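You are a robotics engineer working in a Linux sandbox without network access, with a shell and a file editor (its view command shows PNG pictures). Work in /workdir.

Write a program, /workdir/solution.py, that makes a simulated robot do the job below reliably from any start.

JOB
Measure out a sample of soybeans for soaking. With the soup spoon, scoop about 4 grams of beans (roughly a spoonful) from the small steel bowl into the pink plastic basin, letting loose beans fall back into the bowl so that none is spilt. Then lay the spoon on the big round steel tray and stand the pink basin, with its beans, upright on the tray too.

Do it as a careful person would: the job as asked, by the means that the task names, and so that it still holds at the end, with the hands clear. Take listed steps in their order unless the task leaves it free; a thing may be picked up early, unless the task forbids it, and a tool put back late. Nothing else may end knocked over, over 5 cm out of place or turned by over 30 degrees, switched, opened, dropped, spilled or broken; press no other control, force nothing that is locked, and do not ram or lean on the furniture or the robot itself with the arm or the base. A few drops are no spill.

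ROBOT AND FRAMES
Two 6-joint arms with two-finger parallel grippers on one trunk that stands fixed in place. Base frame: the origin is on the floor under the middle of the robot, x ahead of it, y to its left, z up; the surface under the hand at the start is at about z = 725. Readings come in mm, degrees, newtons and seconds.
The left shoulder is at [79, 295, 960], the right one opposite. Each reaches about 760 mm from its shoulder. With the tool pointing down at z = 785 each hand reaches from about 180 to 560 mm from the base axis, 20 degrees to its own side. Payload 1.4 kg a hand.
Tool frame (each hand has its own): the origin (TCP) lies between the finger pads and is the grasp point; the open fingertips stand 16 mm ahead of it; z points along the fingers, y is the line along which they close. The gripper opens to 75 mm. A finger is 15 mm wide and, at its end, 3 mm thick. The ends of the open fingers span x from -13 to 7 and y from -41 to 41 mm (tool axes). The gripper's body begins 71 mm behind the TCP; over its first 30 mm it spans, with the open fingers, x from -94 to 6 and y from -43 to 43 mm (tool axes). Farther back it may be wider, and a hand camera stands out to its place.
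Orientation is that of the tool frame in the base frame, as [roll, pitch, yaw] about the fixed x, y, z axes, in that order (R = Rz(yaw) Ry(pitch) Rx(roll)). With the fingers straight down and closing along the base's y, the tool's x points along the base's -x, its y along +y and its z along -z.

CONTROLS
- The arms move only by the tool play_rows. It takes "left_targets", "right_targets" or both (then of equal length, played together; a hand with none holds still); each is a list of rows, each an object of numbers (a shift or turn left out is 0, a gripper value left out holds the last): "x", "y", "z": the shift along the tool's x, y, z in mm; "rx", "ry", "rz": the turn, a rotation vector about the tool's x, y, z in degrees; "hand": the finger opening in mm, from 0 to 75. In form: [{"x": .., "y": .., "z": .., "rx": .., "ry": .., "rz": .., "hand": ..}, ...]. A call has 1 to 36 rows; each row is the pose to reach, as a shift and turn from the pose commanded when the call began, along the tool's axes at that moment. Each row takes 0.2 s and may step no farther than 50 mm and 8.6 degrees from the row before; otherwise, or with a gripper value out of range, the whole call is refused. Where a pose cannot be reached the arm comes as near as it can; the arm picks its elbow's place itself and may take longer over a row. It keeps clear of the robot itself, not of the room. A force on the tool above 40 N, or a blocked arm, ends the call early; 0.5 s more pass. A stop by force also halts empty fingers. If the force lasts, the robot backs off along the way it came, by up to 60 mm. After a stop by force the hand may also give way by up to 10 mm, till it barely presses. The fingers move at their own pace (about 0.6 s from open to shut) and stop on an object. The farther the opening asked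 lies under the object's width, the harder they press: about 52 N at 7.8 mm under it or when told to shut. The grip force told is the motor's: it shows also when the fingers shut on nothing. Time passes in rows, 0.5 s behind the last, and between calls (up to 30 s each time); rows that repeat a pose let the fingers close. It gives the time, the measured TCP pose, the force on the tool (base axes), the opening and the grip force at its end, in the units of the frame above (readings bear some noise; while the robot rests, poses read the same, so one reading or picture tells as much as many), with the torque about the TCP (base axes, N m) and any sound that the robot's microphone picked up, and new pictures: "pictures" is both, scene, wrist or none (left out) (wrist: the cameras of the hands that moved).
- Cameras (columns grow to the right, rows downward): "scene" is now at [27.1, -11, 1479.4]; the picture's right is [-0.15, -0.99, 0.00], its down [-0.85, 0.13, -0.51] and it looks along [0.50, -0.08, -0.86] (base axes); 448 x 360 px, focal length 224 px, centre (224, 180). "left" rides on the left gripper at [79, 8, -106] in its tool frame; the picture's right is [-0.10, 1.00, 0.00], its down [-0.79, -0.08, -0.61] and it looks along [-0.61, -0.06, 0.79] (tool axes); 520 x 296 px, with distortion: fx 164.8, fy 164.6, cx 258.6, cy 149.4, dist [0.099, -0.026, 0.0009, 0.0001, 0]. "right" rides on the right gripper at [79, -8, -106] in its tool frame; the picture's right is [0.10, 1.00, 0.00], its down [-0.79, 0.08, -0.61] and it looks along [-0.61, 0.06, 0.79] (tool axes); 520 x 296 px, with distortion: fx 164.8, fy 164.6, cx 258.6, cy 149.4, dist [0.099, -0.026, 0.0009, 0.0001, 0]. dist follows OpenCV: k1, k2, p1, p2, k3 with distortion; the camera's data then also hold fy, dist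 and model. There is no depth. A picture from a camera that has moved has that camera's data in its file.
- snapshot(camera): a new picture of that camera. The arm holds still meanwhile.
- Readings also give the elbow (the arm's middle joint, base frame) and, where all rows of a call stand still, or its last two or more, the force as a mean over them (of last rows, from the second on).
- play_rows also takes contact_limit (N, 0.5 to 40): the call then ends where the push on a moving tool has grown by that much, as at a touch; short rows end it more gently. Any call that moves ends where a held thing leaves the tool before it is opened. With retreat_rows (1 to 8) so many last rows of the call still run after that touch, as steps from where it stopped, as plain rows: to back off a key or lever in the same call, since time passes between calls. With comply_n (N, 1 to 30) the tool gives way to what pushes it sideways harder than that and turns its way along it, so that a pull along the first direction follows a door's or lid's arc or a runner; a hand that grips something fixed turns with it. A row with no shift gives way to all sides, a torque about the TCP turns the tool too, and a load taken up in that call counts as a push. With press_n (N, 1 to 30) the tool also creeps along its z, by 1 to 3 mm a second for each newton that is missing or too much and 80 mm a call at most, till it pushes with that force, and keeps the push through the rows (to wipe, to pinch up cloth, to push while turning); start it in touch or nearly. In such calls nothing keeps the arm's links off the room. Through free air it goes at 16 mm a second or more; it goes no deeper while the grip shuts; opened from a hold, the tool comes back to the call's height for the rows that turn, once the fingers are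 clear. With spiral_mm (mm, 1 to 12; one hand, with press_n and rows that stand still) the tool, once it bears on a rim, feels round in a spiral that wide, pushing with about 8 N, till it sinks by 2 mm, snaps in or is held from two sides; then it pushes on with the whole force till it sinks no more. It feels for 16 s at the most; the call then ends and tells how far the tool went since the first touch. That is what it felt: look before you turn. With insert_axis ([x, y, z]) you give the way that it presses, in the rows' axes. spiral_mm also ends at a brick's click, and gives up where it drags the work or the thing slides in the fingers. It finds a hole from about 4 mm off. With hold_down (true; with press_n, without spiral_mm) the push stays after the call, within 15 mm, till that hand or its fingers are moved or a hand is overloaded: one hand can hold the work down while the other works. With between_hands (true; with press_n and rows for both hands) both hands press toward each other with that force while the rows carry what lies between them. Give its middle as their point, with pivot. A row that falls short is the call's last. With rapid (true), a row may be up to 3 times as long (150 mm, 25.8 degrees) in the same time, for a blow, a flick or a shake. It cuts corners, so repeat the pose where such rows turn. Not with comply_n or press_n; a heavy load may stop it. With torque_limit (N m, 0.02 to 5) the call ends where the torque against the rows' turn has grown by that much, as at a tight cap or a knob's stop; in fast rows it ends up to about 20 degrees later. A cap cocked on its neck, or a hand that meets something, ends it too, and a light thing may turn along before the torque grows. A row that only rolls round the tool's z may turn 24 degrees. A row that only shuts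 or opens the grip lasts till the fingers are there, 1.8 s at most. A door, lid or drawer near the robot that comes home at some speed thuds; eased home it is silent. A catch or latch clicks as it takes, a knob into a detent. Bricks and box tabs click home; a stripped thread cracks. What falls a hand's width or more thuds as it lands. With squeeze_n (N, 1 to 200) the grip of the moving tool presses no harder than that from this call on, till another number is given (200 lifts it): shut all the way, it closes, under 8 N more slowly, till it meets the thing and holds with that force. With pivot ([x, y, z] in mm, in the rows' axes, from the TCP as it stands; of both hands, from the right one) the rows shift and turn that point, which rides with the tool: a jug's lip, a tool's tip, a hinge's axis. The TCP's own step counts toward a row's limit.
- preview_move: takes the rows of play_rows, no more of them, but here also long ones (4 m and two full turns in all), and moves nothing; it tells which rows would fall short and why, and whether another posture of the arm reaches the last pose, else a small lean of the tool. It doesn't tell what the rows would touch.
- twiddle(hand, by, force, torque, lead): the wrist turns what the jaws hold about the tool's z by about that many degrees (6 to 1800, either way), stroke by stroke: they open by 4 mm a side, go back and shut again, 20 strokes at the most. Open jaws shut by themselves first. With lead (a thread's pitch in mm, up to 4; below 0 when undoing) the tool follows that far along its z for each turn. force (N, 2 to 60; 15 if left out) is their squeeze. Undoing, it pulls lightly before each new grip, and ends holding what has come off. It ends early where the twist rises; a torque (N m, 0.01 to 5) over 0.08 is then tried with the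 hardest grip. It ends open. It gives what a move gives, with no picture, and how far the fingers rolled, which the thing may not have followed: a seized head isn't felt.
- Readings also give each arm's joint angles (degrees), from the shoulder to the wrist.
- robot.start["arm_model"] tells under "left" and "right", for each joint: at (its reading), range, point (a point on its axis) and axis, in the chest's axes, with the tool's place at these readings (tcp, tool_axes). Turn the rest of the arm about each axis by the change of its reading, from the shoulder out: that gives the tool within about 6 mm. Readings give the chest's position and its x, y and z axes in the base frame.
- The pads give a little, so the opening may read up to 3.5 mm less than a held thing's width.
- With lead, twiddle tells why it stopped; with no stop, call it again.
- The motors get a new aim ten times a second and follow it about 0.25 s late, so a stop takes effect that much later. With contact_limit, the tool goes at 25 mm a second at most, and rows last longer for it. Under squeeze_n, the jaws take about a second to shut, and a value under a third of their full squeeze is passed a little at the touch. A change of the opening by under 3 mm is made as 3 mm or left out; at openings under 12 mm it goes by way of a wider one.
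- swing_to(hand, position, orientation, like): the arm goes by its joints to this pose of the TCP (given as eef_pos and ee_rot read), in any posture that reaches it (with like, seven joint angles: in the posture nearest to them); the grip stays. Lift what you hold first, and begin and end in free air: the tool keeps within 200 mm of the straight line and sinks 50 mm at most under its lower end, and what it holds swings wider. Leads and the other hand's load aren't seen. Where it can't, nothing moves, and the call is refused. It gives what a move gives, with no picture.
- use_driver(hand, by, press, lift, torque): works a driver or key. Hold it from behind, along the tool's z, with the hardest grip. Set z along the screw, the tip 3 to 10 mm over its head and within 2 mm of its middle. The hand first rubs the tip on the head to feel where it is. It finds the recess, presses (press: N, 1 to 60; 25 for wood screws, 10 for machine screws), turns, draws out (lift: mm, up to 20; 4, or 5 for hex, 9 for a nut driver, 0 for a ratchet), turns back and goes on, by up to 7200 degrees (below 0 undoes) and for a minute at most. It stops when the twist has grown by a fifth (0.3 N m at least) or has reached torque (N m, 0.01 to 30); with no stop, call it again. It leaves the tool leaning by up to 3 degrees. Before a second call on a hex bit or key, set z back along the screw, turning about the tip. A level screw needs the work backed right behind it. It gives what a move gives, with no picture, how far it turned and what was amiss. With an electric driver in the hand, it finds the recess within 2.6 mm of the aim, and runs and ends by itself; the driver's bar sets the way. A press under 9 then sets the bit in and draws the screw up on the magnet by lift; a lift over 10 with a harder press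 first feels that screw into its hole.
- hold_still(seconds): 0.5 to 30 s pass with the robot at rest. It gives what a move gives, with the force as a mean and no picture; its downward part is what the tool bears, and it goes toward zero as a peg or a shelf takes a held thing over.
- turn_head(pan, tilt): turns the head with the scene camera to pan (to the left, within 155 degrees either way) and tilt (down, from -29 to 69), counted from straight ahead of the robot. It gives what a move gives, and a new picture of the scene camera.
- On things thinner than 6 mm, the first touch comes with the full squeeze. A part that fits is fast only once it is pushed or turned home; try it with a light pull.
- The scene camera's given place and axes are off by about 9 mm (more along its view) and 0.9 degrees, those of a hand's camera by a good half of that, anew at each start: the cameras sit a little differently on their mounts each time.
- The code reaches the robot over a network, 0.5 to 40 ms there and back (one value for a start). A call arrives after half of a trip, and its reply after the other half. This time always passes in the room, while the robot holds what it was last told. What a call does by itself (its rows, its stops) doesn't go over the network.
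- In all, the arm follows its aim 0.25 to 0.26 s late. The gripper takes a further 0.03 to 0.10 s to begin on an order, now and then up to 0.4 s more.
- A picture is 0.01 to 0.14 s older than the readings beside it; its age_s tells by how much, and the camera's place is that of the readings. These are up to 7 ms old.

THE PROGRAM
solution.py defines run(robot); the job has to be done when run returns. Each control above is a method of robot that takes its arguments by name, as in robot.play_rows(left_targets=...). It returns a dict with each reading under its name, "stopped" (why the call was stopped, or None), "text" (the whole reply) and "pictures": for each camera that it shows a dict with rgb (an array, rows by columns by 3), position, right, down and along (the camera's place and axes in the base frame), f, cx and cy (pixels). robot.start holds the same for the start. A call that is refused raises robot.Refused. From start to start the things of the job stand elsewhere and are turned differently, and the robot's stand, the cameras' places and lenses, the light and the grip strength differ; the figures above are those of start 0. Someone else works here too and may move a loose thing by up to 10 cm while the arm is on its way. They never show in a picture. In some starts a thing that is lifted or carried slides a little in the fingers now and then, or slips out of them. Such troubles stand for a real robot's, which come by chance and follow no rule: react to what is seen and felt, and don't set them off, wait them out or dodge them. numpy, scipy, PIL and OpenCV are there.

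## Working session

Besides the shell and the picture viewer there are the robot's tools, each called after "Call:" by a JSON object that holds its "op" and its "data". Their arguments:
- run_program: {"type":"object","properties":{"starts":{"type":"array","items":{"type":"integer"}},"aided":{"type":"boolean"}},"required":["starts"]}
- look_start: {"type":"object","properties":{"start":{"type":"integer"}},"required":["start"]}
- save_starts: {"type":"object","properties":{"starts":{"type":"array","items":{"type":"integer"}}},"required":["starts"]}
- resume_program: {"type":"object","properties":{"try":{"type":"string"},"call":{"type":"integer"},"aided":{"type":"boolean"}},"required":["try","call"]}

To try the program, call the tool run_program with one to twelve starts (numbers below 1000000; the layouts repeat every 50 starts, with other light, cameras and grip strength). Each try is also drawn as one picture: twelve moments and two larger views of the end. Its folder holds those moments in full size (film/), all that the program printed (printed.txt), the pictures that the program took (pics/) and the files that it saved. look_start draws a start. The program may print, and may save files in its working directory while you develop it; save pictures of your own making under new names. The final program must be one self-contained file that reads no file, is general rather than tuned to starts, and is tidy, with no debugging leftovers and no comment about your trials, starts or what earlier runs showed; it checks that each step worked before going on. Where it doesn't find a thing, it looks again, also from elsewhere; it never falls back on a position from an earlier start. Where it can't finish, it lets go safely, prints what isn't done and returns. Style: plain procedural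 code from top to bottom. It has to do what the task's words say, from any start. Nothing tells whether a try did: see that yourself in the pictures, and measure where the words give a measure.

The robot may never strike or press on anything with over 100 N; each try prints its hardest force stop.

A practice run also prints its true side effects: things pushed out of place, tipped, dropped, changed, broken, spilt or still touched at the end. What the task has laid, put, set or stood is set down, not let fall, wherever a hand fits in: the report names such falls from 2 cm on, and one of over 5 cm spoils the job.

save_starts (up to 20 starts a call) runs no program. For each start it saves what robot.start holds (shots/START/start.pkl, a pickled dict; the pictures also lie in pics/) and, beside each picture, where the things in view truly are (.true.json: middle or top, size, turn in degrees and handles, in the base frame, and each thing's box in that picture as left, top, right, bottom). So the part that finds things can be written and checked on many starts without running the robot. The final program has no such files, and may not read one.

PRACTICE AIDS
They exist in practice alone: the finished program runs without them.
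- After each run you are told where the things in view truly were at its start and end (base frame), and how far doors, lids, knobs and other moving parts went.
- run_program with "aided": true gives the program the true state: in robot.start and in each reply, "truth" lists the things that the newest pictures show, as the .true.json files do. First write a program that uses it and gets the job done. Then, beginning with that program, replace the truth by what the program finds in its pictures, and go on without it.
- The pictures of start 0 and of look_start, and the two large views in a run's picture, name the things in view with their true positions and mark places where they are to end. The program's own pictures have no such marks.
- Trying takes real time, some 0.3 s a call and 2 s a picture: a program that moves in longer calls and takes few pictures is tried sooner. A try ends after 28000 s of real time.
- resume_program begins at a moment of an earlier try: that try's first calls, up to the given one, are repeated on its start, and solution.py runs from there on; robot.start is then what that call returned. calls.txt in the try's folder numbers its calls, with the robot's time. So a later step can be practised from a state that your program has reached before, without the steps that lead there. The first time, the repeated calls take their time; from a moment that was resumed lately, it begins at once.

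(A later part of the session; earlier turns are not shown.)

```bash
cd /workdir; sed -n 420,610p src/main.py; cat src/devtail.py; cat dev/build.sh; cat dev/sum.sh
```

```text
def wall_grip(side, tilt):
    """The tool's pose astride the basin's wall where it crosses the basin's x axis."""
    height = HEIGHT["basin"] - 17
    return pose([BASIN_FLOOR - 3 + height * np.tan(np.radians(BASIN_SLOPE)), 0, height],
                downward(90 * side, tilt, side * BASIN_SLOPE))


def basin_route(start, grip, height, margin):
    """Poses of the basin at a height from start to above a free place on the tray, around the bowl; or None."""
    first, near = outward(start[:3, 3]), flat_distance(start[:3, 3], SHOULDER)
    others = ["table", "tray", "basin"]
    for goal in basin_spots(now.spoon)[0]:
        turn, farther = outward(goal) - first, flat_distance(goal, SHOULDER) - near
        end = upright(goal, bearing(start[:3, 0]) + turn) @ grip
        if room([raised(end, -4), along_fingers(end, -45), along_fingers(end, -85)], 34, others) < margin:
            continue
        for swerve in sorted(range(-260, 261, 20), key=abs):
            route = []
            for part in np.linspace(0, 1, 25):
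                distance = near + part * farther + swerve * min(1, 5 * part, 5 - 5 * part)
                route.append(upright(SHOULDER + distance * toward(first + part * turn),
                                     bearing(start[:3, 0]) + part * turn, TABLE + height))
            if (clearance([apply(place, skin("basin")) for place in route[2:]], others) > margin + 10
                    and room([place @ grip for place in route], 20, others) > margin):
                return route
    return None


def plan_basin():
    """The basin's pose with its x axis toward the place to pinch, and the grip, for which there is room all the way."""
    centre = now.places["basin"]
    options = [(turn, side, tilt) for turn in range(-90, 91, 15) for side in (1, -1) for tilt in (0, 15, -15)]
    options.sort(key=lambda option: abs(option[0]) + 3 * abs(option[2]))
    for height, margin, count in ((50, 20, 14), (100, 20, 40), (100, 6, len(options))):
        for turn, side, tilt in options[:count]:
            start, grip = upright(centre, outward(centre) + 180 + turn, centre[2]), wall_grip(side, tilt)
            tools = [along_fingers(start @ grip, distance) for distance in (8, -45, -80)]
            if room(tools, 44, ["table", "basin"]) > margin and basin_route(start, grip, height, 12):
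                dbg("PINCH", turn, side, tilt, margin)
                return start, grip
    raise Failed("there is no room to take the basin")


def pick_basin():
    """One try at lifting the basin by its wall. It leaves the hand empty if the basin is not where it was thought."""
    approach("basin", lambda: travel(along_fingers(np.matmul(*plan_basin()), -80), opening=44))
    start, grip = plan_basin()
    travel(along_fingers(start @ grip, -80))
    tag("near basin")
    glide([along_fingers(start @ grip, -46)])
    stayed = "basin" in inspect()[1] and flat_distance(now.places["basin"], start[:3, 3]) < 35
    start[:3, 3] = now.places["basin"]
    way = [along_fingers(start @ grip, distance) for distance in (-66, 0)]
    glide([along_fingers(now.aim, -20)])
    if not stayed or room(way, 44, ["table", "basin"]) < 0:
        return
    tag("pinch")
    glide(way, step=10)
    set_fingers(0)
    now.held, now.grip = "basin", grip
    glide([raised(now.aim, 45)], step=8)
    tag("basin lifted")
    inspect()


def under_basin():
    """An upright pose at the level of the held basin's lowest point, and the tool's pose in it."""
    basin = now.aim @ np.linalg.inv(now.grip)
    place = upright(basin[:3, 3], bearing(basin[:3, 0]), apply(basin, skin("basin"))[:, 2].min())
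    return place, np.linalg.inv(place) @ now.aim


def carry_basin():
    """Takes the held basin to above its place on the tray, looking on the way how it hangs in the fingers."""
    ways = ((50, 12), (50, 6), (100, 12), (100, 0))
    route = next(filter(None, (basin_route(*under_basin(), *way) for way in ways)), None)
    if route is None:
        put_basin(under_basin()[0][:3, 3])
        return
    dbg("ROUTE", [p[:3, 3].round().tolist() for p in route[::6]])
    on_tray = route[-1][:3, 3] - now.places["tray"]
    for part in np.array_split(route, 3):
        tag("carry")
        glide([place @ under_basin()[1] for place in part], step=22)
        inspect()
    put_basin(now.places["tray"] + on_tray)


def put_basin(centre):
    """Stands the held basin down at a place under the hand, level if the arm can, and draws the fingers out."""
    place, grip = under_basin()
    spot = upright(centre, bearing(place[:3, 0]), TRAY_FLOOR)
    if room([raised(spot @ now.grip, height) for height in (35, -10)], 20, ["table", "tray"]) > 4:
        grip = now.grip
    tag("stand")
    glide([raised(spot @ grip, 38), raised(spot @ grip, 20)], step=10)
    touch_down(spot @ grip)
    now.places["basin"] = spot[:3, 3]
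    let_go(34)
    glide([along_fingers(now.aim, -50), along_fingers(now.aim, -85)], step=12)
    tag("stood")
    inspect()


def basin_on_tray():
    return now.held != "basin" and flat_distance(now.places["basin"], now.places["tray"]) < 105


def stand_basin():
    """Carries the basin to the tray and stands it beside the spoon."""
    for _ in range(10):
        if basin_on_tray():
            return
        if now.held:
            carry_basin()
        else:
            pick_basin()
    raise Failed("the basin does not get onto the tray")


def check_tray():
    """Sees that the spoon and the basin are on the tray, puts back what is not and takes the hand away."""
    for _ in range(3):
        if not now.held:
            locate_spoon()
        lay_spoon()
        stand_basin()
        survey()
        if basin_on_tray():
            return
    raise Failed("the basin does not stay on the tray")


# ---------------------------------------------------------------- the job

def recover(reason):
    """Gets the hand clear after an interruption, finds out what it still holds and looks for the rest."""
    dbg("RECOVER", reason)
    tag("recover")
    if now.held and ("left the tool" in reason or (now.held == "spoon" and read_opening() < 7)):
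        let_go(34)
    if now.held == "basin" and find_grip(look("left")) is None:
        let_go(34)
    if now.held != "basin":
        rise(max(TABLE + 130 - now.aim[2, 3], 30))
        survey()


def give_up():
    """Sets down what the hand holds and takes the hand away."""
    try:
        if now.held == "spoon":
            spot = turning_spot()
            travel(raised(spot @ now.grip, 80))
            put_spoon(spot)
        elif now.held == "basin":
            put_basin(under_basin()[0][:3, 3])
        rise(60)
    except (Failed, Interrupted, now.robot.Refused) as reason:
        print(f"While letting go: {reason}.")


def run(robot):
    now.robot, now.reading = robot, robot.start
    steps = [("finding the things", survey), ("measuring out the beans", measure_out),
             ("laying the spoon on the tray", lay_spoon), ("standing the basin on the tray", stand_basin),
             ("checking the tray", check_tray)]
    trouble, interruptions = None, 0
    try:
        park()
        while steps:
            try:
                if trouble:
                    recover(trouble)
                    trouble = None
                steps[0][1]()
                steps.pop(0)
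            except (Interrupted, robot.Refused) as reason:
                trouble, interruptions = str(reason), interruptions + 1
                if interruptions > 12:
                    raise Failed(trouble)
    except (Failed, robot.Refused) as reason:
        give_up()
        print(f"Not done: {', '.join(what for what, _ in steps)} ({reason}).")
        return
    print("Done: the beans are in the basin, and the spoon and the basin are on the tray.")


import pickle, builtins
np.set_printoptions(precision=1, suppress=True, linewidth=170)
_LOG = []; _DBG = open("dbg.txt", "w"); _TAG = [""]
def dbg(*a): builtins.print(*a, file=_DBG, flush=True)
def tag(t): _TAG[0] = t
class _Proxy:
    def __init__(s, r): s.r = r; s.start = r.start; s.Refused = r.Refused; _LOG.append(("start", None, r.start)); s.truth = {t["name"]: t for t in r.start.get("truth", [])}
    def __getattr__(s, name):
        def call(**k):
            r = getattr(s.r, name)(**k); _LOG.append((_TAG[0], dict(getattr(now, "places", {})), r))
            s.truth.update({t["name"]: t for t in r.get("truth", [])})
            dbg(f"[{len(_LOG)-1}] {name} {_TAG[0]} t={r.get('time_s')} p={r.get('left_eef_pos')} F={r.get('left_wrist_force')} w={r.get('left_grip_width')}" + (f" STOP {r['stopped']}" if r.get("stopped") else ""))
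            if r.get("stopped") or "short" in r.get("text", "") or "sound" in r.get("text", "") or "heard" in r.get("text", ""): dbg("   TEXT", [l for l in r["text"].split("\n") if not l.startswith(("left_", "right_", "chest", "head", "time_s", "left joints"))])
            return r
        return call
_run = run
def run(robot):
    try: _run(_Proxy(robot))
    except Exception:
        import traceback; dbg(traceback.format_exc()); raise
    finally: pickle.dump(_LOG, open("log.pkl", "wb"))
cd /workdir; cat src/core.py src/vision.py src/main.py $1 src/devtail.py > solution.py
for d in "$@"; do echo "== $d $(tail -1 $d/printed.txt | cut -c1-40)"; awk '/^\[/{t=$3} /^STROKE/{s=1} /^LOAD bowl/{printf "b%s(%s) ", $3, p} /^LOAD basin/{printf "B%s ", $3} /snapshot tip/{p=substr($3,4)} /^COUNT/{printf "[%d:%.1f] ", $2, $3} /^FINAL/{printf "FINAL %.1f ", $2} /^RECOVER/{printf "<%s> ", substr($0,9,50)} /^SPOT/{printf "relay "} /^GRIP/{printf "g "} /^PINCH/{printf "p "} /play_rows scoop/{if(s){printf "| ";s=0}} END{print ""}' $d/dbg.txt | cut -c1-900; done
```

```bash
cd /workdir; cat src/vision.py; ls runs | tail -15; ls dev
```

```text
# ---------------------------------------------------------------- seeing

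def rim_outline(name):
    """The edges of a round thing's rim, as pairs of points close together."""
    return np.concatenate([np.stack([ring(radius, HEIGHT[name], 72, phase=phase) for phase in (0, 0.01)], 1)
                           for radius in RADII[name]])


def spoon_outline(tail=-66.0):
    """The edges of the spoon from its tip to tail, as pairs of points close together."""
    handle = [[(x, y, 12), (x + 0.3, y, 12)] for x in np.arange(13, tail, -4.0) for y in (-5.5, 5.5)]
    dish = np.stack([dish_ring(0, 44, phase) for phase in (0, 0.01)], 1)
    return np.concatenate([dish[dish[:, 0, 0] > 16.5], np.reshape(handle, (-1, 2, 3))])


def project(view, points):
    """Pixel columns and rows of points; far outside the picture where the camera cannot see them."""
    local = (np.asarray(points) - view.position) @ view.axes
    flat = local[..., :2] / np.maximum(local[..., 2:], 1e-6)
    square = np.sum(flat ** 2, -1, keepdims=True)
    pixels = flat * (1 + view.bend[0] * square + view.bend[1] * square ** 2) * view.focal + view.middle
    return np.where(square < 3.5, pixels, -1000).astype(np.float32)


def sample(image, pixels):
    rows = pixels.reshape(-1, pixels.shape[-2], 2)
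    return cv2.remap(np.float32(image), rows, None, cv2.INTER_LINEAR).reshape(pixels.shape[:-1] + image.shape[2:])


def shape_mask(view, points, grow=0):
    """The pixels covered by the convex hull of points."""
    mask = np.zeros(view.lab.shape[:2], np.uint8)
    pixels = project(view, points)
    pixels = pixels[pixels[:, 0] > -1000]
    if len(pixels) > 2:
        cv2.fillConvexPoly(mask, cv2.convexHull(np.round(pixels).astype(np.int32)), 1)
    return cv2.dilate(mask, np.ones((2 * grow + 1, 2 * grow + 1))) > 0


def edge_field(lab, blur):
    """Edge directions as doubled-angle vectors, of length near 1 at any clear edge."""
    smooth = cv2.GaussianBlur(lab * np.float32([1, 1.5, 1.5]), (0, 0), blur)
    down, right = np.gradient(smooth, axis=(0, 1))
    power = np.sum(right ** 2 + down ** 2, -1)
    field = np.stack([np.sum(right ** 2 - down ** 2, -1), np.sum(2 * right * down, -1)], -1)
    return field / (power + 10 * np.percentile(power[power > 0], 30) + 0.5)[..., None]


def make_view(shot, tool=None):
    """A picture with its camera; for the hand's camera the fingers' pixels are marked as not free."""
    view = SimpleNamespace(
        position=np.array(shot["position"]), axes=np.array([shot["right"], shot["down"], shot["along"]]).T,
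        focal=np.array([shot["f"], shot.get("fy", shot["f"])]), middle=np.array([shot["cx"], shot["cy"]]),
        bend=shot.get("dist", [0, 0]), rgb=shot["rgb"].astype(np.float32) / 255, tool=tool)
    view.lab = cv2.cvtColor(view.rgb, cv2.COLOR_RGB2Lab)
    view.edges = edge_field(view.lab, 0.8)
    view.free = np.zeros(view.lab.shape[:2], bool)
    view.free[2:-2, 2:-2] = True
    if tool is not None:
        points = hand_points(read_opening() + 1)
        points = points[(points[:, 0] < 10) & (points[:, 2] > -90)]
        for part in (points[:, 1] > 0, points[:, 1] < 0, points[:, 2] < -50):
            view.free &= ~shape_mask(view, apply(tool, points[part]), 6)
    return view


def look(camera):
    shot = now.robot.snapshot(camera=camera)["pictures"][camera]
    return make_view(shot, read_tool() if camera == "left" else None)


def top_view(view, free, near, reach, z, size):
    """The picture as seen from above on the level z, around near or over all the table: places, colours, visibility."""
    low, high = ((120, -480), (820, 540)) if near is None else (near[:2] - reach, near[:2] + reach)
    x, y = np.meshgrid(np.arange(low[0], high[0], size), np.arange(low[1], high[1], size))
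    cells = np.stack([x, y, np.full(x.shape, z)], -1)
    pixels = project(view, cells)
    return cells, sample(view.lab, pixels), sample(free, pixels) > 0.99


def outline_map(field, outline, size):
    """How well the outline, set at each cell of a top view, runs along edges."""
    reach = int(np.abs(outline[:, 0, :2]).max() / size) + 2
    kernel = np.zeros((2 * reach + 1, 2 * reach + 1, 2), np.float32)
    angle = 2 * np.radians(bearing((outline[:, 1] - outline[:, 0]).T))
    column, row = np.round(outline[:, 0, :2] / size).astype(int).T + reach
    np.add.at(kernel, (row, column), -np.c_[np.cos(angle), np.sin(angle)] / len(outline))
    return sum(cv2.filter2D(field[..., k], -1, kernel[..., k], borderType=cv2.BORDER_CONSTANT) for k in (0, 1))


def outline_match(view, free, outlines):
    """For outlines in the room: how well their visible parts run along edges, and the share that is visible."""
    pixels = project(view, outlines)
    along = pixels[..., 1, :] - pixels[..., 0, :]
    angle = 2 * np.arctan2(along[..., 1], along[..., 0])
    field, seen = sample(view.edges, pixels[..., 0, :]), sample(free, pixels[..., 0, :])
    match = -seen * (field[..., 0] * np.cos(angle) + field[..., 1] * np.sin(angle))
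    return match.sum(-1) / (seen.sum(-1) + 0.1 * seen.shape[-1]), seen.mean(-1)


def fit_outline(view, free, outline, start, spread, slack):
    """Shifts and turns an outline from the pose start till it matches the picture best.

    Spread and slack hold three shifts and three turns in the outline's own axes: how far to search, and how far
    to stray at a small cost. Gives the pose, the match and the share of the outline that is visible.
    """
    generator = np.random.default_rng(0)
    best = np.zeros((12, 6))
    for scale in np.geomspace(1, 0.04, 10):
        trials = np.concatenate([best, np.repeat(best, 30, 0) + generator.normal(size=(360, 6)) * spread * scale])
        turns = start[:3, :3] @ Rotation.from_rotvec(trials[:, 3:], degrees=True).as_matrix()
        shifts = apply(start, trials[:, :3])
        points = outline.reshape(-1, 3) @ turns.transpose(0, 2, 1) + shifts[:, None]
        match, seen = outline_match(view, free, points.reshape(len(trials), -1, 2, 3))
        order = np.argsort(0.01 * np.sum((trials / slack) ** 2, 1) - match)
        best = trials[order[:12]]
    return pose(shifts[order[0]], turns[order[0]]), match[order[0]], seen[order[0]]


def find_round(view, name, near=None):
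    """The middle of a round thing's foot, or None. It is sought on the whole table or around near."""
    radius, size, outline = RADII[name][0], 2.5, rim_outline(name)
    cells, lab, seen = top_view(view, view.free, near, radius + 120, TABLE + HEIGHT[name], size)
    if seen.sum() < 200:
        return None
    brightest = np.percentile(view.lab[view.free][:, 0], 70)
    light, red, yellow = np.moveaxis(lab, -1, 0)
    colour = {"basin": (red > 18) & (yellow < red),
              "bowl": (yellow > 0.3 * light + 3) & (yellow > 1.5 * red) & (light < 0.85 * brightest),
              "tray": light > 22}[name]
    span = np.linspace(-1, 1, int(1.3 * radius / size))
    inside = np.hypot(span, span[:, None]) < 1
    coloured, visible = (cv2.filter2D(np.float32(part), -1, inside / inside.sum()) for part in (colour & seen, seen))
    field = cv2.GaussianBlur(edge_field(lab, 1.0) * seen[..., None], (0, 0), 1.2)
    score = outline_map(field, outline, size) * np.minimum(2 * coloured / (visible + 0.1), 1)
    if near is not None:
        score[flat_distance(cells, near) > 130] = 0
    guess = upright(cells.reshape(-1, 3)[np.argmax(score)], 0)
    depth = 0 if view.tool is None else 7
    place, match, share = fit_outline(view, view.free, outline, guess, [6, 6, depth, 0, 0, 0], [100, 100, 10, 1, 1, 1])
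    dbg("   round", name, place[:3, 3], f"{score.max():.2f} {match:.2f} {share:.2f}"); now.debug = (score.max(), match, share)
    return place[:3, 3] if score.max() > 0.1 and match > 0.4 and share > 0.35 else None


def find_spoon(view, near=None):
    """The pose of the spoon where it lies, or None. It is sought on the whole table or around near."""
    free, outline = view.free.copy(), spoon_outline()
    size, depth = (2.5, 0) if view.tool is None else (2.0, 4)
    for name in {"bowl", "basin"} & set(now.places):
        free &= ~shape_mask(view, skin(name) + now.places[name], 1)
    cells, lab, seen = top_view(view, free, near, 190, TABLE + 12, size)
    if seen.sum() < 200:
        return None
    field = cv2.GaussianBlur(edge_field(lab, 0.8) * seen[..., None], (0, 0), 1.0)
    in_dish = outline[:, 0, 0] > 15
    guesses = []
    for heading in range(0, 360, 10):
        dish, handle = (outline_map(field, outline[part] @ rz(heading).T, size) for part in (in_dish, ~in_dish))
        score = np.maximum(dish, 0) * (np.maximum(handle, 0) + 0.1)
        guesses.append((score.max(), upright(cells.reshape(-1, 3)[np.argmax(score)], heading)))
    best, best_quality = None, 0.35
    for _, guess in sorted(guesses, key=lambda guess: -guess[0])[:3]:
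        place, match, share = fit_outline(view, free, outline, guess, [4, 3, depth, 0, 0, 4], [100, 100, 6, 1, 1, 100])
        # A steel dish is full of lights and darks, and the ground about it is plain.
        dish = view.lab[shape_mask(view, apply(place, dish_ring(-3))) & free]
        pixels = project(view, apply(place, np.delete(dish_ring(12, 60), range(22, 39), 0)))
        around = sample(view.lab, pixels)[sample(free, pixels) > 0.99]
        if match > 0.45 and share > 0.55 and min(len(around), len(dish)) > 15:
            ground = np.median(around, 0)
            quality = match - 0.7 * np.percentile(np.linalg.norm(around - ground, axis=1), 80) / ground[0]
            if quality > best_quality and dish[:, 0].std() > 0.12 * ground[0]:
                best, best_quality = place, quality
    dbg("   spoon", None if best is None else np.r_[best[:3, 3], bearing(best[:3, 0])], f"{best_quality:.2f}"); now.debug = (best_quality,)
    return None if best is None else upright(best[:3, 3], bearing(best[:3, 0]))


def confirm_spoon(view):
    """The lying spoon's pose fitted from the known one, even where its dish is hidden; None if it lies elsewhere."""
    fits = [fit_outline(view, view.free, spoon_outline(), now.spoon @ upright([0, shift], 0, 0),
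                        [5, 3, 3, 0, 0, 3], [15, 15, 5, 1, 1, 8]) for shift in (-8, 0, 8)]
    place, match, share = max(fits, key=lambda fit: fit[1])
    dbg("   confirm", np.r_[place[:3, 3], bearing(place[:3, 0])], f"{match:.2f} {share:.2f}"); now.debug = (match, share)
    return upright(place[:3, 3], bearing(place[:3, 0])) if match > 0.55 and share > 0.2 else None


def find_grip(view):
    """The tool's pose in the frame of what it holds, sought around the last one known; None if nothing is there."""
    hinge = np.eye(4)
    if now.held == "spoon" and now.grip[0, 0] < 0:
        # Held the other way round, the spoon lies behind the fingers, and only their opening tells of it.
        return now.grip if read_opening() > 6 else None
    if now.held == "spoon":
        hinge[:3, 3] = now.grip[0, 3], 0, 12
        outline, spread, slack = spoon_outline(hinge[0, 3]), [7, 2, 2, 0, 5, 1.5], [15, 5, 3, 1, 10, 2]
    else:
        hinge[:3, 3] = now.grip[:3, 3]
        outline, spread, slack = rim_outline("basin"), [3, 3, 4, 4, 4, 3], [5, 5, 6, 8, 6, 5]
    start = view.tool @ np.linalg.inv(now.grip) @ hinge
    place, match, share = fit_outline(view, view.free, outline - hinge[:3, 3], start, spread, slack)
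    dbg("   grip", (np.linalg.inv(start) @ place)[:3, 3], Rotation.from_matrix(start[:3, :3].T @ place[:3, :3]).as_rotvec(degrees=True), f"{match:.2f} {share:.2f}"); now.debug = (match, share)
    return hinge @ np.linalg.inv(place) @ view.tool if match > 0.33 and share > 0.35 else None


def beans_in_spoon(view):
    """The number of beans in the held spoon, by the area of its dish that is yellower than the grey fingers."""
    size = 0.5
    x, y = np.meshgrid(np.arange(34, 68, size), np.arange(-20, 20, size))
    cells = np.stack([x, y, np.full(x.shape, 11)], -1)
    colours = sample(view.rgb, project(view, apply(view.tool @ np.linalg.inv(now.grip), cells)))
    fingers = view.rgb[shape_mask(view, apply(view.tool, [(0, side, z) for side in (-20, 20) for z in (-35, -70)]))]
    fingers = fingers[fingers[:, 1] < np.percentile(fingers[:, 1], 70)].mean(0)
    yellow = [np.log((rgb[..., 0] + rgb[..., 1] + 0.02) / (2 * rgb[..., 2] + 0.02))
              for rgb in (cv2.GaussianBlur(colours, (0, 0), 0.8), fingers)]
    share = np.clip((yellow[0] - yellow[1] - 0.23) / 0.12, 0, 1)
    return share[np.hypot((x - 41.5) / 26, y / 19.8) < 0.97].sum() * size ** 2 / BEAN_AREA


def beans_in_basin(view):
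    """The number of beans in the basin, by the area that they cover; None where part of its floor is hidden."""
    centre, size = now.places["basin"], 0.7
    cells, _, seen = top_view(view, view.free, centre, 62, centre[2] + 6, size)
    floor = flat_distance(cells, centre) < BASIN_FLOOR + 7
    if seen[floor].mean() < 0.97:
        return None
    red, green, blue = np.moveaxis(sample(view.rgb, project(view, cells)), -1, 0)
    yellow = (green - blue) / (red + 0.02)
    share = (yellow - np.median(yellow[floor])) / 0.45
    beans = ndimage.binary_dilation(ndimage.gaussian_filter(share, 1.5) > 0.35, iterations=4) & floor & seen
    return share[beans].sum() * size ** 2 / BEAN_AREA


def inspect():
    """Looks with the hand's camera and notes the grip and the round things nearby. Gives the view and their names."""
    view, found = look("left"), []
    if now.held:
        grip = find_grip(view)
        if grip is None:
            raise Interrupted(f"the {now.held} is not seen in the hand")
        now.grip = grip
        parts = [skin("basin")]
        if now.held == "spoon":
            parts = [dish_ring(3), [(x, y, 12) for x in (20, -67) for y in (-9, 9)]]
        for part in parts:
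            view.free &= ~shape_mask(view, apply(view.tool @ np.linalg.inv(grip), part), 1)
    for name, known in list(now.places.items()):
        if name != now.held and flat_distance(known, view.position) < 160 + RADII[name][0]:
            centre = find_round(view, name, known)
            if centre is not None:
                now.places[name] = centre
                found.append(name)
    return view, found


025_start22
026_start17
026_start22
027_start101
027_start106
027_start109
027_start114
027_start115
027_start125
027_start129
027_start133
027_start138
027_start142
027_start146
027_start148
a1.py
a10.py
a11.py
a12.py
a13.py
a14.py
a2.py
a3.py
a4.py
a5.py
a6.py
a6b.py
a7.py
a8.py
a9.py
base.py
build.sh
cal.pkl
cam.py
cnt.py
dish.pkl
dish.py
dish2.py
dry.py
dry2.py
dry3.py
fit.py
kin.py
m0.png
m1.png
m2.png
m3.png
m4.png
mont.py
pol.py
strip.py
sum.sh
t1.py
t10.py
t11.py
t12.py
t13.py
t14.py
t15.py
t16.py
t17.py
t2.py
t3.py
t4.py
t5.py
t6.py
t7.py
t8.py
t9.py
tab.py
tags.py
v.png
v1.py
v2.py
v3.py
v4.py
v5.py
v6.py
v7.py
v8.py
vt.py
```

```bash
cd /workdir; sh dev/sum.sh runs/027*; grep -v "   want" runs/027_start106/dbg.txt | head -60
```

```text
== runs/027_start101 Done: the beans are in the basin, and th
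g relay g | b11.6(60) b11.7(67) b10.3(74) b9.8(81) B9.4 [88:2.0] B8.0 [95:3.1] B6.2 [102:8.4] b0.7(102) FINAL 8.4 p p 
== runs/027_start106 Not done: measuring out the beans, layin
g g g g g g g g g g g g g g 
== runs/027_start109 Done: the beans are in the basin, and th
g | b15.1(60) b14.5(67) b13.5(74) b13.6(81) b13.9(88) b8.3(95) B7.6 [120:4.4] B2.0 | b16.1(60) b13.1(67) b11.0(74) b10.4(81) b10.4(88) b10.6(95) b5.5(102) B5.2 [109:4.2] B5.5 [110:5.6] B4.5 b4.9(110) FINAL 5.6 p p 
== runs/027_start114 Done: the beans are in the basin, and th
g | b15.2(60) b12.9(67) b12.6(74) b12.3(81) b12.6(88) b7.2(95) B7.0 [120:6.4] b0.0(120) FINAL 6.4 p p 
== runs/027_start115 Done: the beans are in the basin, and th
g g relay g | b15.4(60) b15.5(67) b11.5(74) b8.6(81) B9.1 [88:0.0] B8.7 [95:1.0] B7.7 [102:0.9] B7.8 [109:1.9] B6.6 [116:5.1] B2.1 [120:5.0] B2.2 | b11.2(60) b10.3(67) b12.9(74) b10.6(81) b9.5(88) b11.1(95) b3.3(102) B3.2 [120:5.1] B3.3 | b14.3(60) b12.7(67) b12.7(74) b9.1(81) b7.9(88) b8.7(95) b6.2(102) b6.4(109) b4.4(110) B4.6 [117:5.0] B4.4 [120:5.1] B4.1 | b15.0(60) b16.0(67) b15.7(74) b15.6(81) b8.7(88) b7.4(95) b4.3(102) B4.6 [109:5.1] B4.1 [116:5.1] B4.6 [120:5.0] B4.6 | b15.2(60) b14.2(67) b14.7(74) b14.5(81) b14.3(88) b10.7(95) b5.4(102) B5.3 [109:5.0] B5.5 [116:5.1] B5.5 | b17.2(60) b16.9(67) b16.9(74) b16.4(81) b7.0(88) B6.9 | b12.7(60) b10.9(67) b9.9(74) b9.6(81) b9.8(88) b9.7(95) b5.4(102) B5.4 [109:5.0] B5.2 [116:5.1] B5.0 [120:5.1] B4.9 | b17.1(60) b16.9(67) b16.5(74) b16.3(81) b16.4(88) b8.4(95) b6.3(102) B6.6 b6.4(102) FINAL 5.1 p p 
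== runs/027_start125 Done: the beans are in the basin, and th
g relay g | b14.5(60) b13.6(67) b13.7(74) b7.9(81) B7.6 [110:5.9] B2.0 b2.2(110) FINAL 5.9 p p 
== runs/027_start129 Not done: measuring out the beans, layin
g g relay g | 
== runs/027_start133 Done: the beans are in the basin, and th
g relay g | b16.6(60) b14.7(67) b13.5(74) b15.5(81) b13.3(88) b13.5(95) b13.0(102) b11.1(109) b8.5(116) B6.8 [120:3.0] B3.7 | b16.8(60) b16.5(67) b16.2(74) b11.5(81) b8.7(88) b8.6(95) b7.2(102) B6.4 [109:4.4] B4.1 [110:4.5] B4.2 | b17.5(60) b17.6(67) b17.7(74) b17.8(81) b14.9(88) b9.8(95) b10.8(102) b8.3(109) b7.7(116) b7.4(120) | b17.0(60) b16.4(67) b15.0(74) b15.2(81) b12.7(88) b12.9(95) b10.2(102) b8.8(109) b6.8(116) B6.1 | b18.0(60) b17.3(67) b16.6(74) b11.9(81) b11.7(88) b7.8(95) b8.8(102) b10.4(109) b9.1(116) b8.3(120) | b18.6(60) b18.2(67) b16.4(74) b13.5(81) b10.3(88) b10.4(95) b9.8(102) b8.9(109) b7.8(110) B7.8 | b17.3(60) b16.9(67) b16.4(74) b11.8(81) b12.0(88) b11.1(95) b10.2(102) b9.3(109) b9.6(116) b9.9(120) | b16.4(60) b17.1(67) b17.0(74) b16.9(81) b13.1(88) b12.6(95) b9.3(102) b8.7(109) B7.9 b9.1(109) FINAL 4.5 p p 
== runs/027_start138 Done: the beans are in the basin, and th
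g relay g <stopped in row 1 (left hand): the force on the too> g | b13.9(60) b13.7(67) b13.2(74) b12.6(81) b12.0(88) b11.9(95) b3.2(102) B1.9 [120:0.0] B1.7 | b10.5(60) b10.1(67) B7.7 [120:5.3] B3.1 | b15.3(60) b15.3(67) b13.6(74) b12.7(81) b12.4(88) b9.4(95) b9.4(102) b5.7(109) b5.6(116) B4.7 [120:5.1] B4.2 | b17.7(60) b16.7(67) b15.3(74) b11.7(81) b9.1(88) b8.7(95) b4.3(102) B2.8 [120:5.2] B2.9 | b14.9(60) b15.0(67) b14.9(74) b14.0(81) b14.1(88) b7.7(95) b5.9(102) B4.4 [109:5.2] B4.1 [116:5.4] B4.3 [120:5.3] B4.3 | b17.5(60) b16.2(67) b16.5(74) b16.6(81) b7.1(88) B4.9 [95:5.3] B5.0 [102:5.1] B4.8 [109:7.2] b4.4(109) FINAL 7.2 p p 
== runs/027_start142 Done: the beans are in the basin, and th
g relay g | b16.9(60) b17.8(67) b13.0(74) b13.0(81) b8.6(88) B7.6 [120:7.6] b0.0(120) FINAL 7.6 p p 
== runs/027_start146 Not done: laying the spoon on the tray, 
g g relay g | b17.2(60) b12.3(67) b12.0(74) b11.0(81) b11.2(88) b8.3(95) B8.1 [120:5.0] B1.8 | b12.0(60) b10.2(67) b8.6(74) b8.2(81) b7.6(88) b1.0(95) B0.4 [120:5.0] B0.9 | b16.5(60) b17.5(67) b16.7(74) b16.5(81) b11.2(88) b13.1(95) b10.7(102) b10.7(109) b4.9(116) B5.1 [120:4.8] B4.3 | b15.7(60) b17.0(67) b12.6(74) b12.7(81) b11.4(88) b10.8(95) b9.3(102) b7.9(109) b6.7(116) b6.5(120) B6.8 | b18.1(60) b17.1(67) b16.7(74) b13.6(81) b14.8(88) b15.7(95) b12.8(102) b5.9(109) B5.5 [116:4.8] B5.3 [120:5.0] B5.1 | b18.3(60) b18.3(67) b18.3(74) b18.3(81) b18.1(88) b8.8(95) b8.5(102) b8.8(109) b6.6(116) B6.7 | b18.7(60) b17.4(67) b17.5(74) b11.3(81) b13.0(88) b11.0(95) b10.9(102) b10.9(109) b10.8(116) b11.7(120) | b18.6(60) b17.2(67) b17.1(74) b17.3(81) b17.1(88) b15.8(95) b14.5(102) b10.9(109) b11.1(116) b11.3(120) b11.2(120) FINAL 5.0 
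== runs/027_start148 Done: the beans are in the basin, and th
g g g g relay g | b11.2(60) b10.9(67) b10.7(74) b10.7(81) b9.7(88) B10.6 [95:0.0] B9.6 [102:7.6] b3.0(102) FINAL 7.6 p p 
[1] swing_to  t=1.6 p=[339.0, 203.0, 974.1] F=[0.5, -0.7, 0.4] w=75.1
[2] swing_to  t=2.9 p=[252.8, 481.2, 962.1] F=[0.3, -1.4, 1.0] w=75.1
[3] play_rows survey t=3.6 p=[248.2, 479.0, 958.4] F=[-2.8, -3.7, -1.1] w=75.1
[4] snapshot survey t=None p=None F=None w=None
   round tray [ 454.5 -229.9  725. ] 0.69 0.72 1.00
   round bowl [511.2   0.7 725. ] 0.69 0.73 1.00
   round basin [539.7 269.8 725. ] 0.93 0.88 1.00
[5] play_rows survey t=4.8 p=[250.5, 479.4, 959.4] F=[-3.1, -2.0, -3.5] w=75.1
[6] snapshot survey t=None p=None F=None w=None
   spoon [ 376.6  121.3  725.  -174.6] 0.60
[7] play_rows hover t=8.6 p=[351.4, 120.0, 859.8] F=[2.9, -1.9, -0.3] w=33.7
[8] snapshot hover t=None p=None F=None w=None
   spoon [ 382.8  132.3  723.8 -170.7] 0.58
GRIP [-10.    0.   16.8] 0.0 34.43844100327739
[9] play_rows near t=9.9 p=[393.4, 136.3, 821.7] F=[-6.5, 3.3, 0.0] w=33.7
[10] play_rows near t=11.1 p=[391.3, 135.3, 764.1] F=[-0.7, 1.9, 0.5] w=33.7
[11] snapshot near t=None p=None F=None w=None
   confirm [ 387.2  128.1  723.  -171.2] 0.52 0.99
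[12] play_rows near t=12.6 p=[391.5, 133.9, 835.1] F=[-0.9, 0.0, -1.9] w=33.7
[13] play_rows hover t=13.3 p=[379.5, 132.0, 862.8] F=[0.1, 1.0, -2.0] w=33.7
[14] snapshot hover t=None p=None F=None w=None
   spoon [ 383.7  129.3  725.1 -170.4] 0.64
GRIP [-10.    0.   17.1] 0.0 44.18801245055173
[15] play_rows near t=14.6 p=[391.9, 130.6, 821.3] F=[-1.9, 0.1, 3.0] w=33.7
[16] play_rows near t=15.7 p=[392.4, 131.7, 765.6] F=[-1.4, -0.7, 1.7] w=33.7
[17] snapshot near t=None p=None F=None w=None
   confirm [ 389.   130.3  720.9 -170.8] 0.54 1.00
[18] play_rows near t=17.2 p=[394.1, 130.1, 835.8] F=[-0.2, -0.5, -2.2] w=33.7
[19] play_rows hover t=18.1 p=[359.2, 124.2, 859.8] F=[3.4, 0.5, -2.2] w=33.7
[20] snapshot hover t=None p=None F=None w=None
   spoon [ 383.2  131.   724.2 -170.5] 0.59
GRIP [-10.    0.   16.8] 0.0 34.854413738220366
[21] play_rows near t=19.6 p=[393.6, 134.3, 821.0] F=[-6.9, 3.3, 0.8] w=33.7
[22] play_rows near t=20.7 p=[392.2, 133.2, 763.9] F=[-1.1, 0.6, 2.4] w=33.7
[23] snapshot near t=None p=None F=None w=None
   confirm [ 387.   127.9  723.1 -171.4] 0.49 1.00
[24] play_rows near t=22.2 p=[393.3, 133.3, 834.7] F=[1.0, -0.3, -2.1] w=33.7
[25] play_rows hover t=22.9 p=[381.7, 131.9, 860.7] F=[4.1, -2.0, -1.3] w=33.7
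[26] snapshot hover t=None p=None F=None w=None
   spoon [ 383.9  129.6  725.2 -170.4] 0.62
GRIP [-10.    0.   17.1] 0.0 44.28896919346966
[27] play_rows near t=24.3 p=[392.4, 131.5, 820.7] F=[2.7, 0.0, 0.3] w=33.7
[28] play_rows near t=25.4 p=[390.6, 131.5, 764.3] F=[-2.8, 0.7, 3.7] w=33.7
[29] snapshot near t=None p=None F=None w=None
   confirm [ 388.5  129.1  720.5 -171. ] 0.52 1.00
[30] play_rows near t=26.9 p=[394.0, 131.2, 835.9] F=[1.8, -0.6, -3.3] w=33.7
[31] play_rows hover t=27.8 p=[358.6, 124.6, 858.8] F=[4.7, -2.5, -1.3] w=33.7
[32] snapshot hover t=None p=None F=None w=None
   spoon [ 383.4  130.9  723.  -170.9] 0.61
GRIP [-10.    0.   16.8] 0.0 34.9269463209531
[33] play_rows near t=29.2 p=[393.2, 133.1, 820.7] F=[-6.4, 2.3, 1.1] w=33.7
[34] play_rows near t=30.3 p=[391.8, 132.2, 764.9] F=[-0.8, 0.5, 2.2] w=33.7
[35] snapshot near t=None p=None F=None w=None
   confirm [ 386.6  128.   723.2 -171.3] 0.52 1.00
[36] play_rows near t=31.8 p=[393.9, 132.6, 834.4] F=[-3.0, 1.0, -3.2] w=33.7
[37] play_rows hover t=32.5 p=[382.5, 132.0, 861.7] F=[1.7, 0.6, -1.8] w=33.7
[38] snapshot hover t=None p=None F=None w=None
   spoon [ 383.4  129.   725.6 -170.2] 0.64
GRIP [-10.    0.   17.1] 0.0 44.24398738054968
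[39] play_rows near t=34.0 p=[393.8, 129.8, 822.8] F=[5.7, -2.8, -0.3] w=33.7
```

```bash
cd /workdir; cat dev/tags.py; cat dev/dry3.py; cat dev/pol.py
```

```text
import sys,pickle,cv2,numpy as np
# tags.py out scale crop tags runs...   one row per run (wrapped)
out,sc=sys.argv[1],float(sys.argv[2]); c=[int(x) for x in sys.argv[3].split(',')]; tags=sys.argv[4].split(','); cols=int(sys.argv[5]); ims=[]
for run in sys.argv[6:]:
    for i,(tag,_,r) in enumerate(pickle.load(open(run+'/log.pkl','rb'))):
        if tag in tags and 'left' in r.get('pictures',{}):
            im=cv2.resize(r['pictures']['left']['rgb'][c[1]:c[3],c[0]:c[2],::-1],None,fx=sc,fy=sc,interpolation=cv2.INTER_CUBIC if sc>1 else cv2.INTER_AREA)
            cv2.putText(im,f"{run.split('start')[-1]}/{i} {tag}",(2,im.shape[0]-4),0,0.4,(255,255,0),1); ims.append(im)
while len(ims)%cols: ims.append(ims[0]*0)
cv2.imwrite(out,np.vstack([np.hstack(ims[i:i+cols]) for i in range(0,len(ims),cols)]))
# kinematic dry run with stubbed vision
import sys,pickle,json,os,time,numpy as np
from types import SimpleNamespace as NS
from scipy.spatial.transform import Rotation as Rot
src=open('/workdir/solution.py').read()
NAMES=dict(bowl="steel bowl", basin="plastic basin", tray="round tray")
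starts=[int(a) for a in sys.argv[1:] if a.isdigit()] or range(50)
if 'even' in sys.argv: starts=range(0,50,2)
if 'odd' in sys.argv: starts=range(1,50,2)
JIT='jit' in sys.argv
for n in starts:
    os.chdir('/workdir'); st=pickle.load(open(f'shots/{n}/start.pkl','rb')); T={t['name']:t for c in('scene','left','right') for t in json.load(open(f'shots/{n}/pics/000_{c}.true.json'))['things']}
    os.makedirs(f'/tmp/dry{n}',exist_ok=True); os.chdir(f'/tmp/dry{n}'); g={}; exec(compile(src,'solution','exec'),g); now=g['now']; rng=np.random.default_rng(n+int(time.time()) if JIT else n)
    W={k:g['upright'](T[v]['centre'],0) for k,v in NAMES.items()}; W['spoon']=g['upright'](T['soup spoon']['centre'],T['soup spoon']['yaw']-90)
    S=NS(held=None,G=None,worst=(999,''),cover=0,t=0)
    class Rb:
        start=st; T=np.eye(4); Refused=KeyError; w=75
        def out(s):
            A=s.T.copy(); lo=g['apply'](A,g['hand_points'](11))[:,2].min()
            if S.held: lo=min(lo,g['apply'](A@np.linalg.inv(S.G),g['skin'](S.held))[:,2].min())
            if lo<725: A[2,3]+=725-lo
            if S.held: W[S.held]=A@np.linalg.inv(S.G)
            r=dict(st); r['left_eef_pos']=A[:3,3].round(1); r['left_ee_rot']=Rot.from_matrix(A[:3,:3]).as_euler('xyz',degrees=True); q=g['joints_for'](A)
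            if q is None:
                lo_,hi_=g['LOWEST'].copy(),g['HIGHEST'].copy(); g['LOWEST']-=3; g['HIGHEST']+=3; q=g['joints_for'](A); g['LOWEST'][:]=lo_; g['HIGHEST'][:]=hi_
            if q is not None: s.q=q
            else: print('  unreachable',g['_TAG'])
            r['left_joint angles']=np.insert(s.q,2,0); r['time_s']=round(S.t,1); r['left_grip_width']=s.w; s.A=A; r['pictures']={}; return r
        def swing_to(s,hand,position,orientation,like=None):
            if hand=='left': s.T=g['pose'](position,Rot.from_euler('xyz',orientation,degrees=True).as_matrix()); return s.out()
            return st
        def play_rows(s,left_targets=None,**k):
            S.t+=.5+.2*len(left_targets); T0=s.T; tag=g['_TAG'][0]
            for r in left_targets:
                s.T=T0@g['pose']([r['x'],r['y'],r['z']],Rot.from_rotvec([r['rx'],r['ry'],r['rz']],degrees=True).as_matrix())
                P=g['apply'](s.T,g['hand_points'](int(s.w)))
                ign=['table']+(['basin'] if tag in('pinch','near basin','stand','basin lifted') else [])
                c=g['clearance'](P,ign)
                if S.held=='basin': c=min(c,g['clearance'](g['apply'](s.T@np.linalg.inv(S.G),g['skin']('basin')),ign+['tray']))
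                S.worst=min(S.worst,(round(c),tag))
            if 'hand' in r:
                if r['hand']==0:
                    S.held='spoon' if np.linalg.norm(s.T[:3,3]-W['spoon'][:3,3])<60 else 'basin'; s.out.__func__; S.G=None; h=S.held; S.held=None; s.out(); S.held=h; S.G=np.linalg.inv(W[h])@s.A; s.w=11 if h=='spoon' else 2
                else:
                    if S.held: W[S.held]=g['upright'](W[S.held][:3,3],g['bearing'](W[S.held][:3,0]))
                    S.held=None; s.w=r['hand']
            return s.out()
    def look(c):
        S.t+=.5
        if g['_TAG'][0].startswith('tip') : S.cover+=55*1.2
        return NS(position=g['apply'](g['read_tool'](),[79,8,-106]),tool=g['read_tool'](),free=np.zeros(1,bool))
    noise=lambda s: np.r_[rng.normal(size=2)*s,0]*JIT
    g.update(look=look,shape_mask=lambda *a:np.zeros(1,bool),find_round=lambda v,k,near=None:np.r_[W[k][:2,3],725.]+noise(12 if near is None else 4),
      find_spoon=lambda v,near=None:g['upright'](W['spoon'][:3,3]+noise(12 if near is None else 3),g['bearing'](W['spoon'][:3,0])+noise(2)[0]),find_grip=lambda v:now.grip,confirm_spoon=lambda v:g["find_spoon"](v,1),beans_in_basin=lambda v:S.cover/55,beans_in_spoon=lambda v:max(0,10.5-S.cover/55))
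    out=[]; g['print']=lambda *a:out.append(' '.join(map(str,a))[:110]); t0=time.time()
    try: g['run'](Rb())
    except Exception as e: out.append('EXC '+repr(e)); os.system('tail -8 dbg.txt')
    d=open('dbg.txt').read().split('\n'); last=lambda k:([l for l in d if l.startswith(k)] or [''])[-1][len(k):]
    way=lambda k:(lambda w:(w[0],w[-1]))(eval(last('WAY '+k) or '[0]'))
    print(n,f"{S.t:.0f}s cpu{time.time()-t0:.0f}",S.worst,'relay',sum(l.startswith('SPOT') for l in d),'st',last('STROKE'),way('bowl'),way('basin'),'tray',last('TRAYSPOT').split(']')[-1][:4],'pinch',last('PINCH'),'h',last('ROUTE')[-8:-2],[l for l in d if l.startswith('RECOVER')][:2],[o for o in out if not o.startswith('Done')],flush=True)
import numpy as np
S=np.array([[16,16,15,7,7,7,3,3],[9,9,7,7,6,6,1,1],[11,9,9,9,6,5,4,3],[8,7,6,5,4,4,3,3],[18,18,17,11,5,5,5,5],[19,19,19,11,11,4,4,4],[16,16,13,10,10,2,2,2],[10,8,8,7,6,6,2,2],[7,5,5,5,5,5,0,0],[6,6,6,6,6,6,0,0],[14,13,12,10,2,2,1,1],[8,8,8,8,4,4,1,1]])
rng=np.random.default_rng(0)
def trial(most,enough,a0,learn,grow,maxs=7):
    c=0; al=a0; home=rng.integers(6); bias=rng.normal()*.5; pours=0
    for n in range(maxs):
        if c>=enough-(n>=4): break
        s=S[2*home+rng.integers(2)] if rng.random()<.5 else S[rng.integers(12)]
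        k=0; seen=lambda k:s[k]+bias+rng.normal()*.6
        while k<7 and c+seen(k)-al>most+grow*n: k+=1
        while k<7 and c<enough: c+=s[k]-s[k+1]; k+=1; pours+=1
        if learn and k==7: al=learn*seen(7)
    else: n+=1
    return c,n,pours
for enough in(6,7):
  for most in(9,10,11):
    for a0,learn,grow in((0,0,0),(0,0,.5),(1,0,0),(0,.6,0),(0,1,0)):
        R=np.array([trial(most,enough,a0,learn,grow) for _ in range(3000)]); h=np.bincount(np.clip(R[:,0],4,13),minlength=14)[4:]/30
        print(enough,most,a0,learn,grow,' '.join(f'{i+4}:{x:4.1f}' for i,x in enumerate(h)),f'scoops {R[:,1].mean():.1f} p90 {np.percentile(R[:,1],90):.0f} pours {R[:,2].mean():.1f}')
```

```bash
cd /workdir; grep -h "confirm" runs/02[4-7]*/dbg.txt | awk '{print $(NF-1), $NF}' | sort -n | tr '\n' ';'; echo; for s in 115 129 146 148; do echo $s; grep -v "   want" runs/027_start$s/dbg.txt | grep -E "confirm|GRIP|   spoon|grasp" | head -14; done; python3 dev/tags.py dev/m0.png 1 0,0,520,296 near 3 runs/027_start148 runs/027_start115 runs/027_start146; python3 - <<'E'
import pickle,cv2,numpy as np
L=pickle.load(open('/workdir/runs/027_start106/log.pkl','rb'))
ims=[L[i][2]['pictures']['left']['rgb'][:,:,::-1] for i in (8,11)]
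cv2.imwrite('/workdir/dev/m1.png',cv2.resize(np.hstack(ims),None,fx=1.5,fy=1.5))
E
```

```text
0.11 0.69;0.13 1.00;0.14 0.90;0.19 0.97;0.23 1.00;0.33 1.00;0.33 1.00;0.33 1.00;0.33 1.00;0.33 1.00;0.34 1.00;0.35 0.94;0.35 1.00;0.38 0.86;0.48 1.00;0.49 1.00;0.49 1.00;0.49 1.00;0.49 1.00;0.49 1.00;0.49 1.00;0.49 1.00;0.50 1.00;0.50 1.00;0.50 1.00;0.52 0.99;0.52 1.00;0.52 1.00;0.52 1.00;0.52 1.00;0.52 1.00;0.53 1.00;0.53 1.00;0.53 1.00;0.53 1.00;0.53 1.00;0.53 1.00;0.54 0.73;0.54 0.83;0.54 1.00;0.54 1.00;0.54 1.00;0.54 1.00;0.54 1.00;0.54 1.00;0.55 0.58;0.55 0.83;0.55 1.00;0.55 1.00;0.55 1.00;0.55 1.00;0.55 1.00;0.56 0.72;0.56 1.00;0.57 0.72;0.58 1.00;0.59 0.57;0.59 1.00;0.61 0.69;0.61 1.00;0.62 0.75;0.63 0.82;0.64 0.73;0.65 0.58;0.67 0.94;0.67 0.99;0.67 1.00;0.68 0.74;0.68 0.85;0.68 0.90;0.68 1.00;0.69 1.00;0.70 1.00;0.70 1.00;0.72 0.72;0.72 1.00;0.73 1.00;0.73 1.00;0.73 1.00;0.73 1.00;0.74 0.99;0.74 1.00;0.75 1.00;0.75 1.00;0.75 1.00;0.76 1.00;
115
   spoon [349.8 266.4 725.   35.9] 0.58
   spoon [354.7 268.9 725.9  35.3] 0.69
GRIP [-25.    0.   18.9] 0.0 25.55186827420539
   confirm [349.  258.8 725.3  31.4] 0.13 1.00
   spoon [387.1 220.1 729.9  15.8] 0.71
   spoon [395.9 230.2 729.1  16.7] 0.60
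GRIP [-10.   0.  16.] 180.0 104.67700335177562
   confirm [393.  227.9 724.9  15.6] 0.64 0.73
[20] play_rows grasp t=24.6 p=[382.2, 226.8, 760.6] F=[0.4, 0.0, 1.2] w=34.3
[21] play_rows grasp t=25.7 p=[382.2, 226.3, 747.0] F=[2.2, 0.3, 1.2] w=34.3
[22] play_rows grasp t=26.4 p=[383.5, 225.4, 739.9] F=[-0.9, 2.5, 1.9] w=34.3
[23] play_rows grasp t=27.4 p=[383.4, 225.4, 739.1] F=[1.8, 0.5, 6.4] w=34.3
[24] play_rows grasp t=28.7 p=[383.8, 225.1, 739.1] F=[1.6, -0.2, 6.3] w=10.9
[25] play_rows grasp t=30.2 p=[382.7, 224.1, 822.1] F=[0.9, 0.0, -2.8] w=10.9
129
   spoon [318.5 164.5 725.  -18.3] 0.61
   spoon [302.7 165.2 724.7 -18.2] 0.46
GRIP [-10.    0.   17.5] 180.0 44.6524778647331
   confirm [293.8 182.6 724.5 -21. ] 0.11 0.69
   spoon [303.9  81.  726.  -29.1] 0.53
   spoon [310.5  95.6 724.2 -30.1] 0.60
GRIP [-10.   0.  16.] 180.0 40.66498068594785
   confirm [317.5  88.6 721.3 -28.9] 0.68 0.74
[20] play_rows grasp t=19.2 p=[306.9, 93.9, 762.1] F=[-5.1, 3.8, 2.3] w=34.0
[21] play_rows grasp t=20.1 p=[307.2, 94.5, 747.3] F=[-0.8, 0.0, 0.9] w=34.0
[22] play_rows grasp t=21.1 p=[308.5, 94.2, 742.8] F=[-0.2, -0.9, 4.5] w=33.8
[23] play_rows grasp t=21.9 p=[308.1, 93.8, 742.6] F=[-2.3, 0.8, 10.2] w=33.8
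[24] play_rows grasp t=23.3 p=[308.2, 92.4, 742.4] F=[-0.4, 0.5, 9.8] w=11.0
[25] play_rows grasp t=24.8 p=[309.4, 94.0, 822.2] F=[-1.6, 1.3, -2.4] w=11.0
146
   spoon [360.7 226.8 725.   12.7] 0.55
   spoon [356.2 215.7 732.6  16.1] 0.55
GRIP [-10.   0.  16.] 180.0 70.71694525104732
   confirm [355.8 217.8 727.4  15.3] 0.54 0.73
   spoon [354.6 216.8 731.8  16.8] 0.53
GRIP [-10.   0.  16.] 180.0 69.49261536186427
   confirm [354.3 218.  729.4  16.6] 0.57 0.72
[18] play_rows grasp t=16.9 p=[343.4, 215.7, 759.8] F=[-1.2, 0.4, 2.2] w=33.6
[19] play_rows grasp t=17.8 p=[342.3, 215.2, 747.7] F=[-1.3, -0.6, 2.7] w=33.6
[20] play_rows grasp t=18.5 p=[345.5, 215.3, 740.3] F=[-3.4, -0.5, 1.4] w=33.6
[21] play_rows grasp t=19.2 p=[346.0, 215.2, 738.7] F=[2.2, -0.6, 5.8] w=33.6
[22] play_rows grasp t=20.5 p=[345.8, 214.5, 738.5] F=[-0.5, 0.0, 5.7] w=10.9
[23] play_rows grasp t=22.1 p=[344.9, 216.1, 823.4] F=[0.2, -0.4, -3.1] w=10.9
   spoon [ 376.5  197.1  724.  -121.6] 0.74
148
   spoon [311.5 203.5 725.  176.8] 0.57
   spoon [ 307.7  201.4  720.2 -175.8] 0.54
GRIP [-30.    0.   16.8] 0.0 29.92708906481098
   confirm [316.3 208.9 728.3 176.3] 0.14 0.90
   spoon [314.5 255.2 719.  168.2] 0.46
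   spoon [317.6 258.  722.7 171.6] 0.54
GRIP [-10.    0.   16.8] 0.0 32.93211224312395
   confirm [312.6 255.2 718.7 171.3] 0.55 1.00
   spoon [316.3 258.1 723.9 171.9] 0.55
GRIP [-10.    0.   16.8] 0.0 31.500823212851202
   confirm [312.5 255.3 718.9 171.6] 0.54 1.00
   spoon [316.3 258.5 724.6 171.8] 0.53
GRIP [-10.    0.   16.8] 0.0 31.521070466596115
   confirm [312.6 256.  719.3 171.6] 0.56 1.00
```

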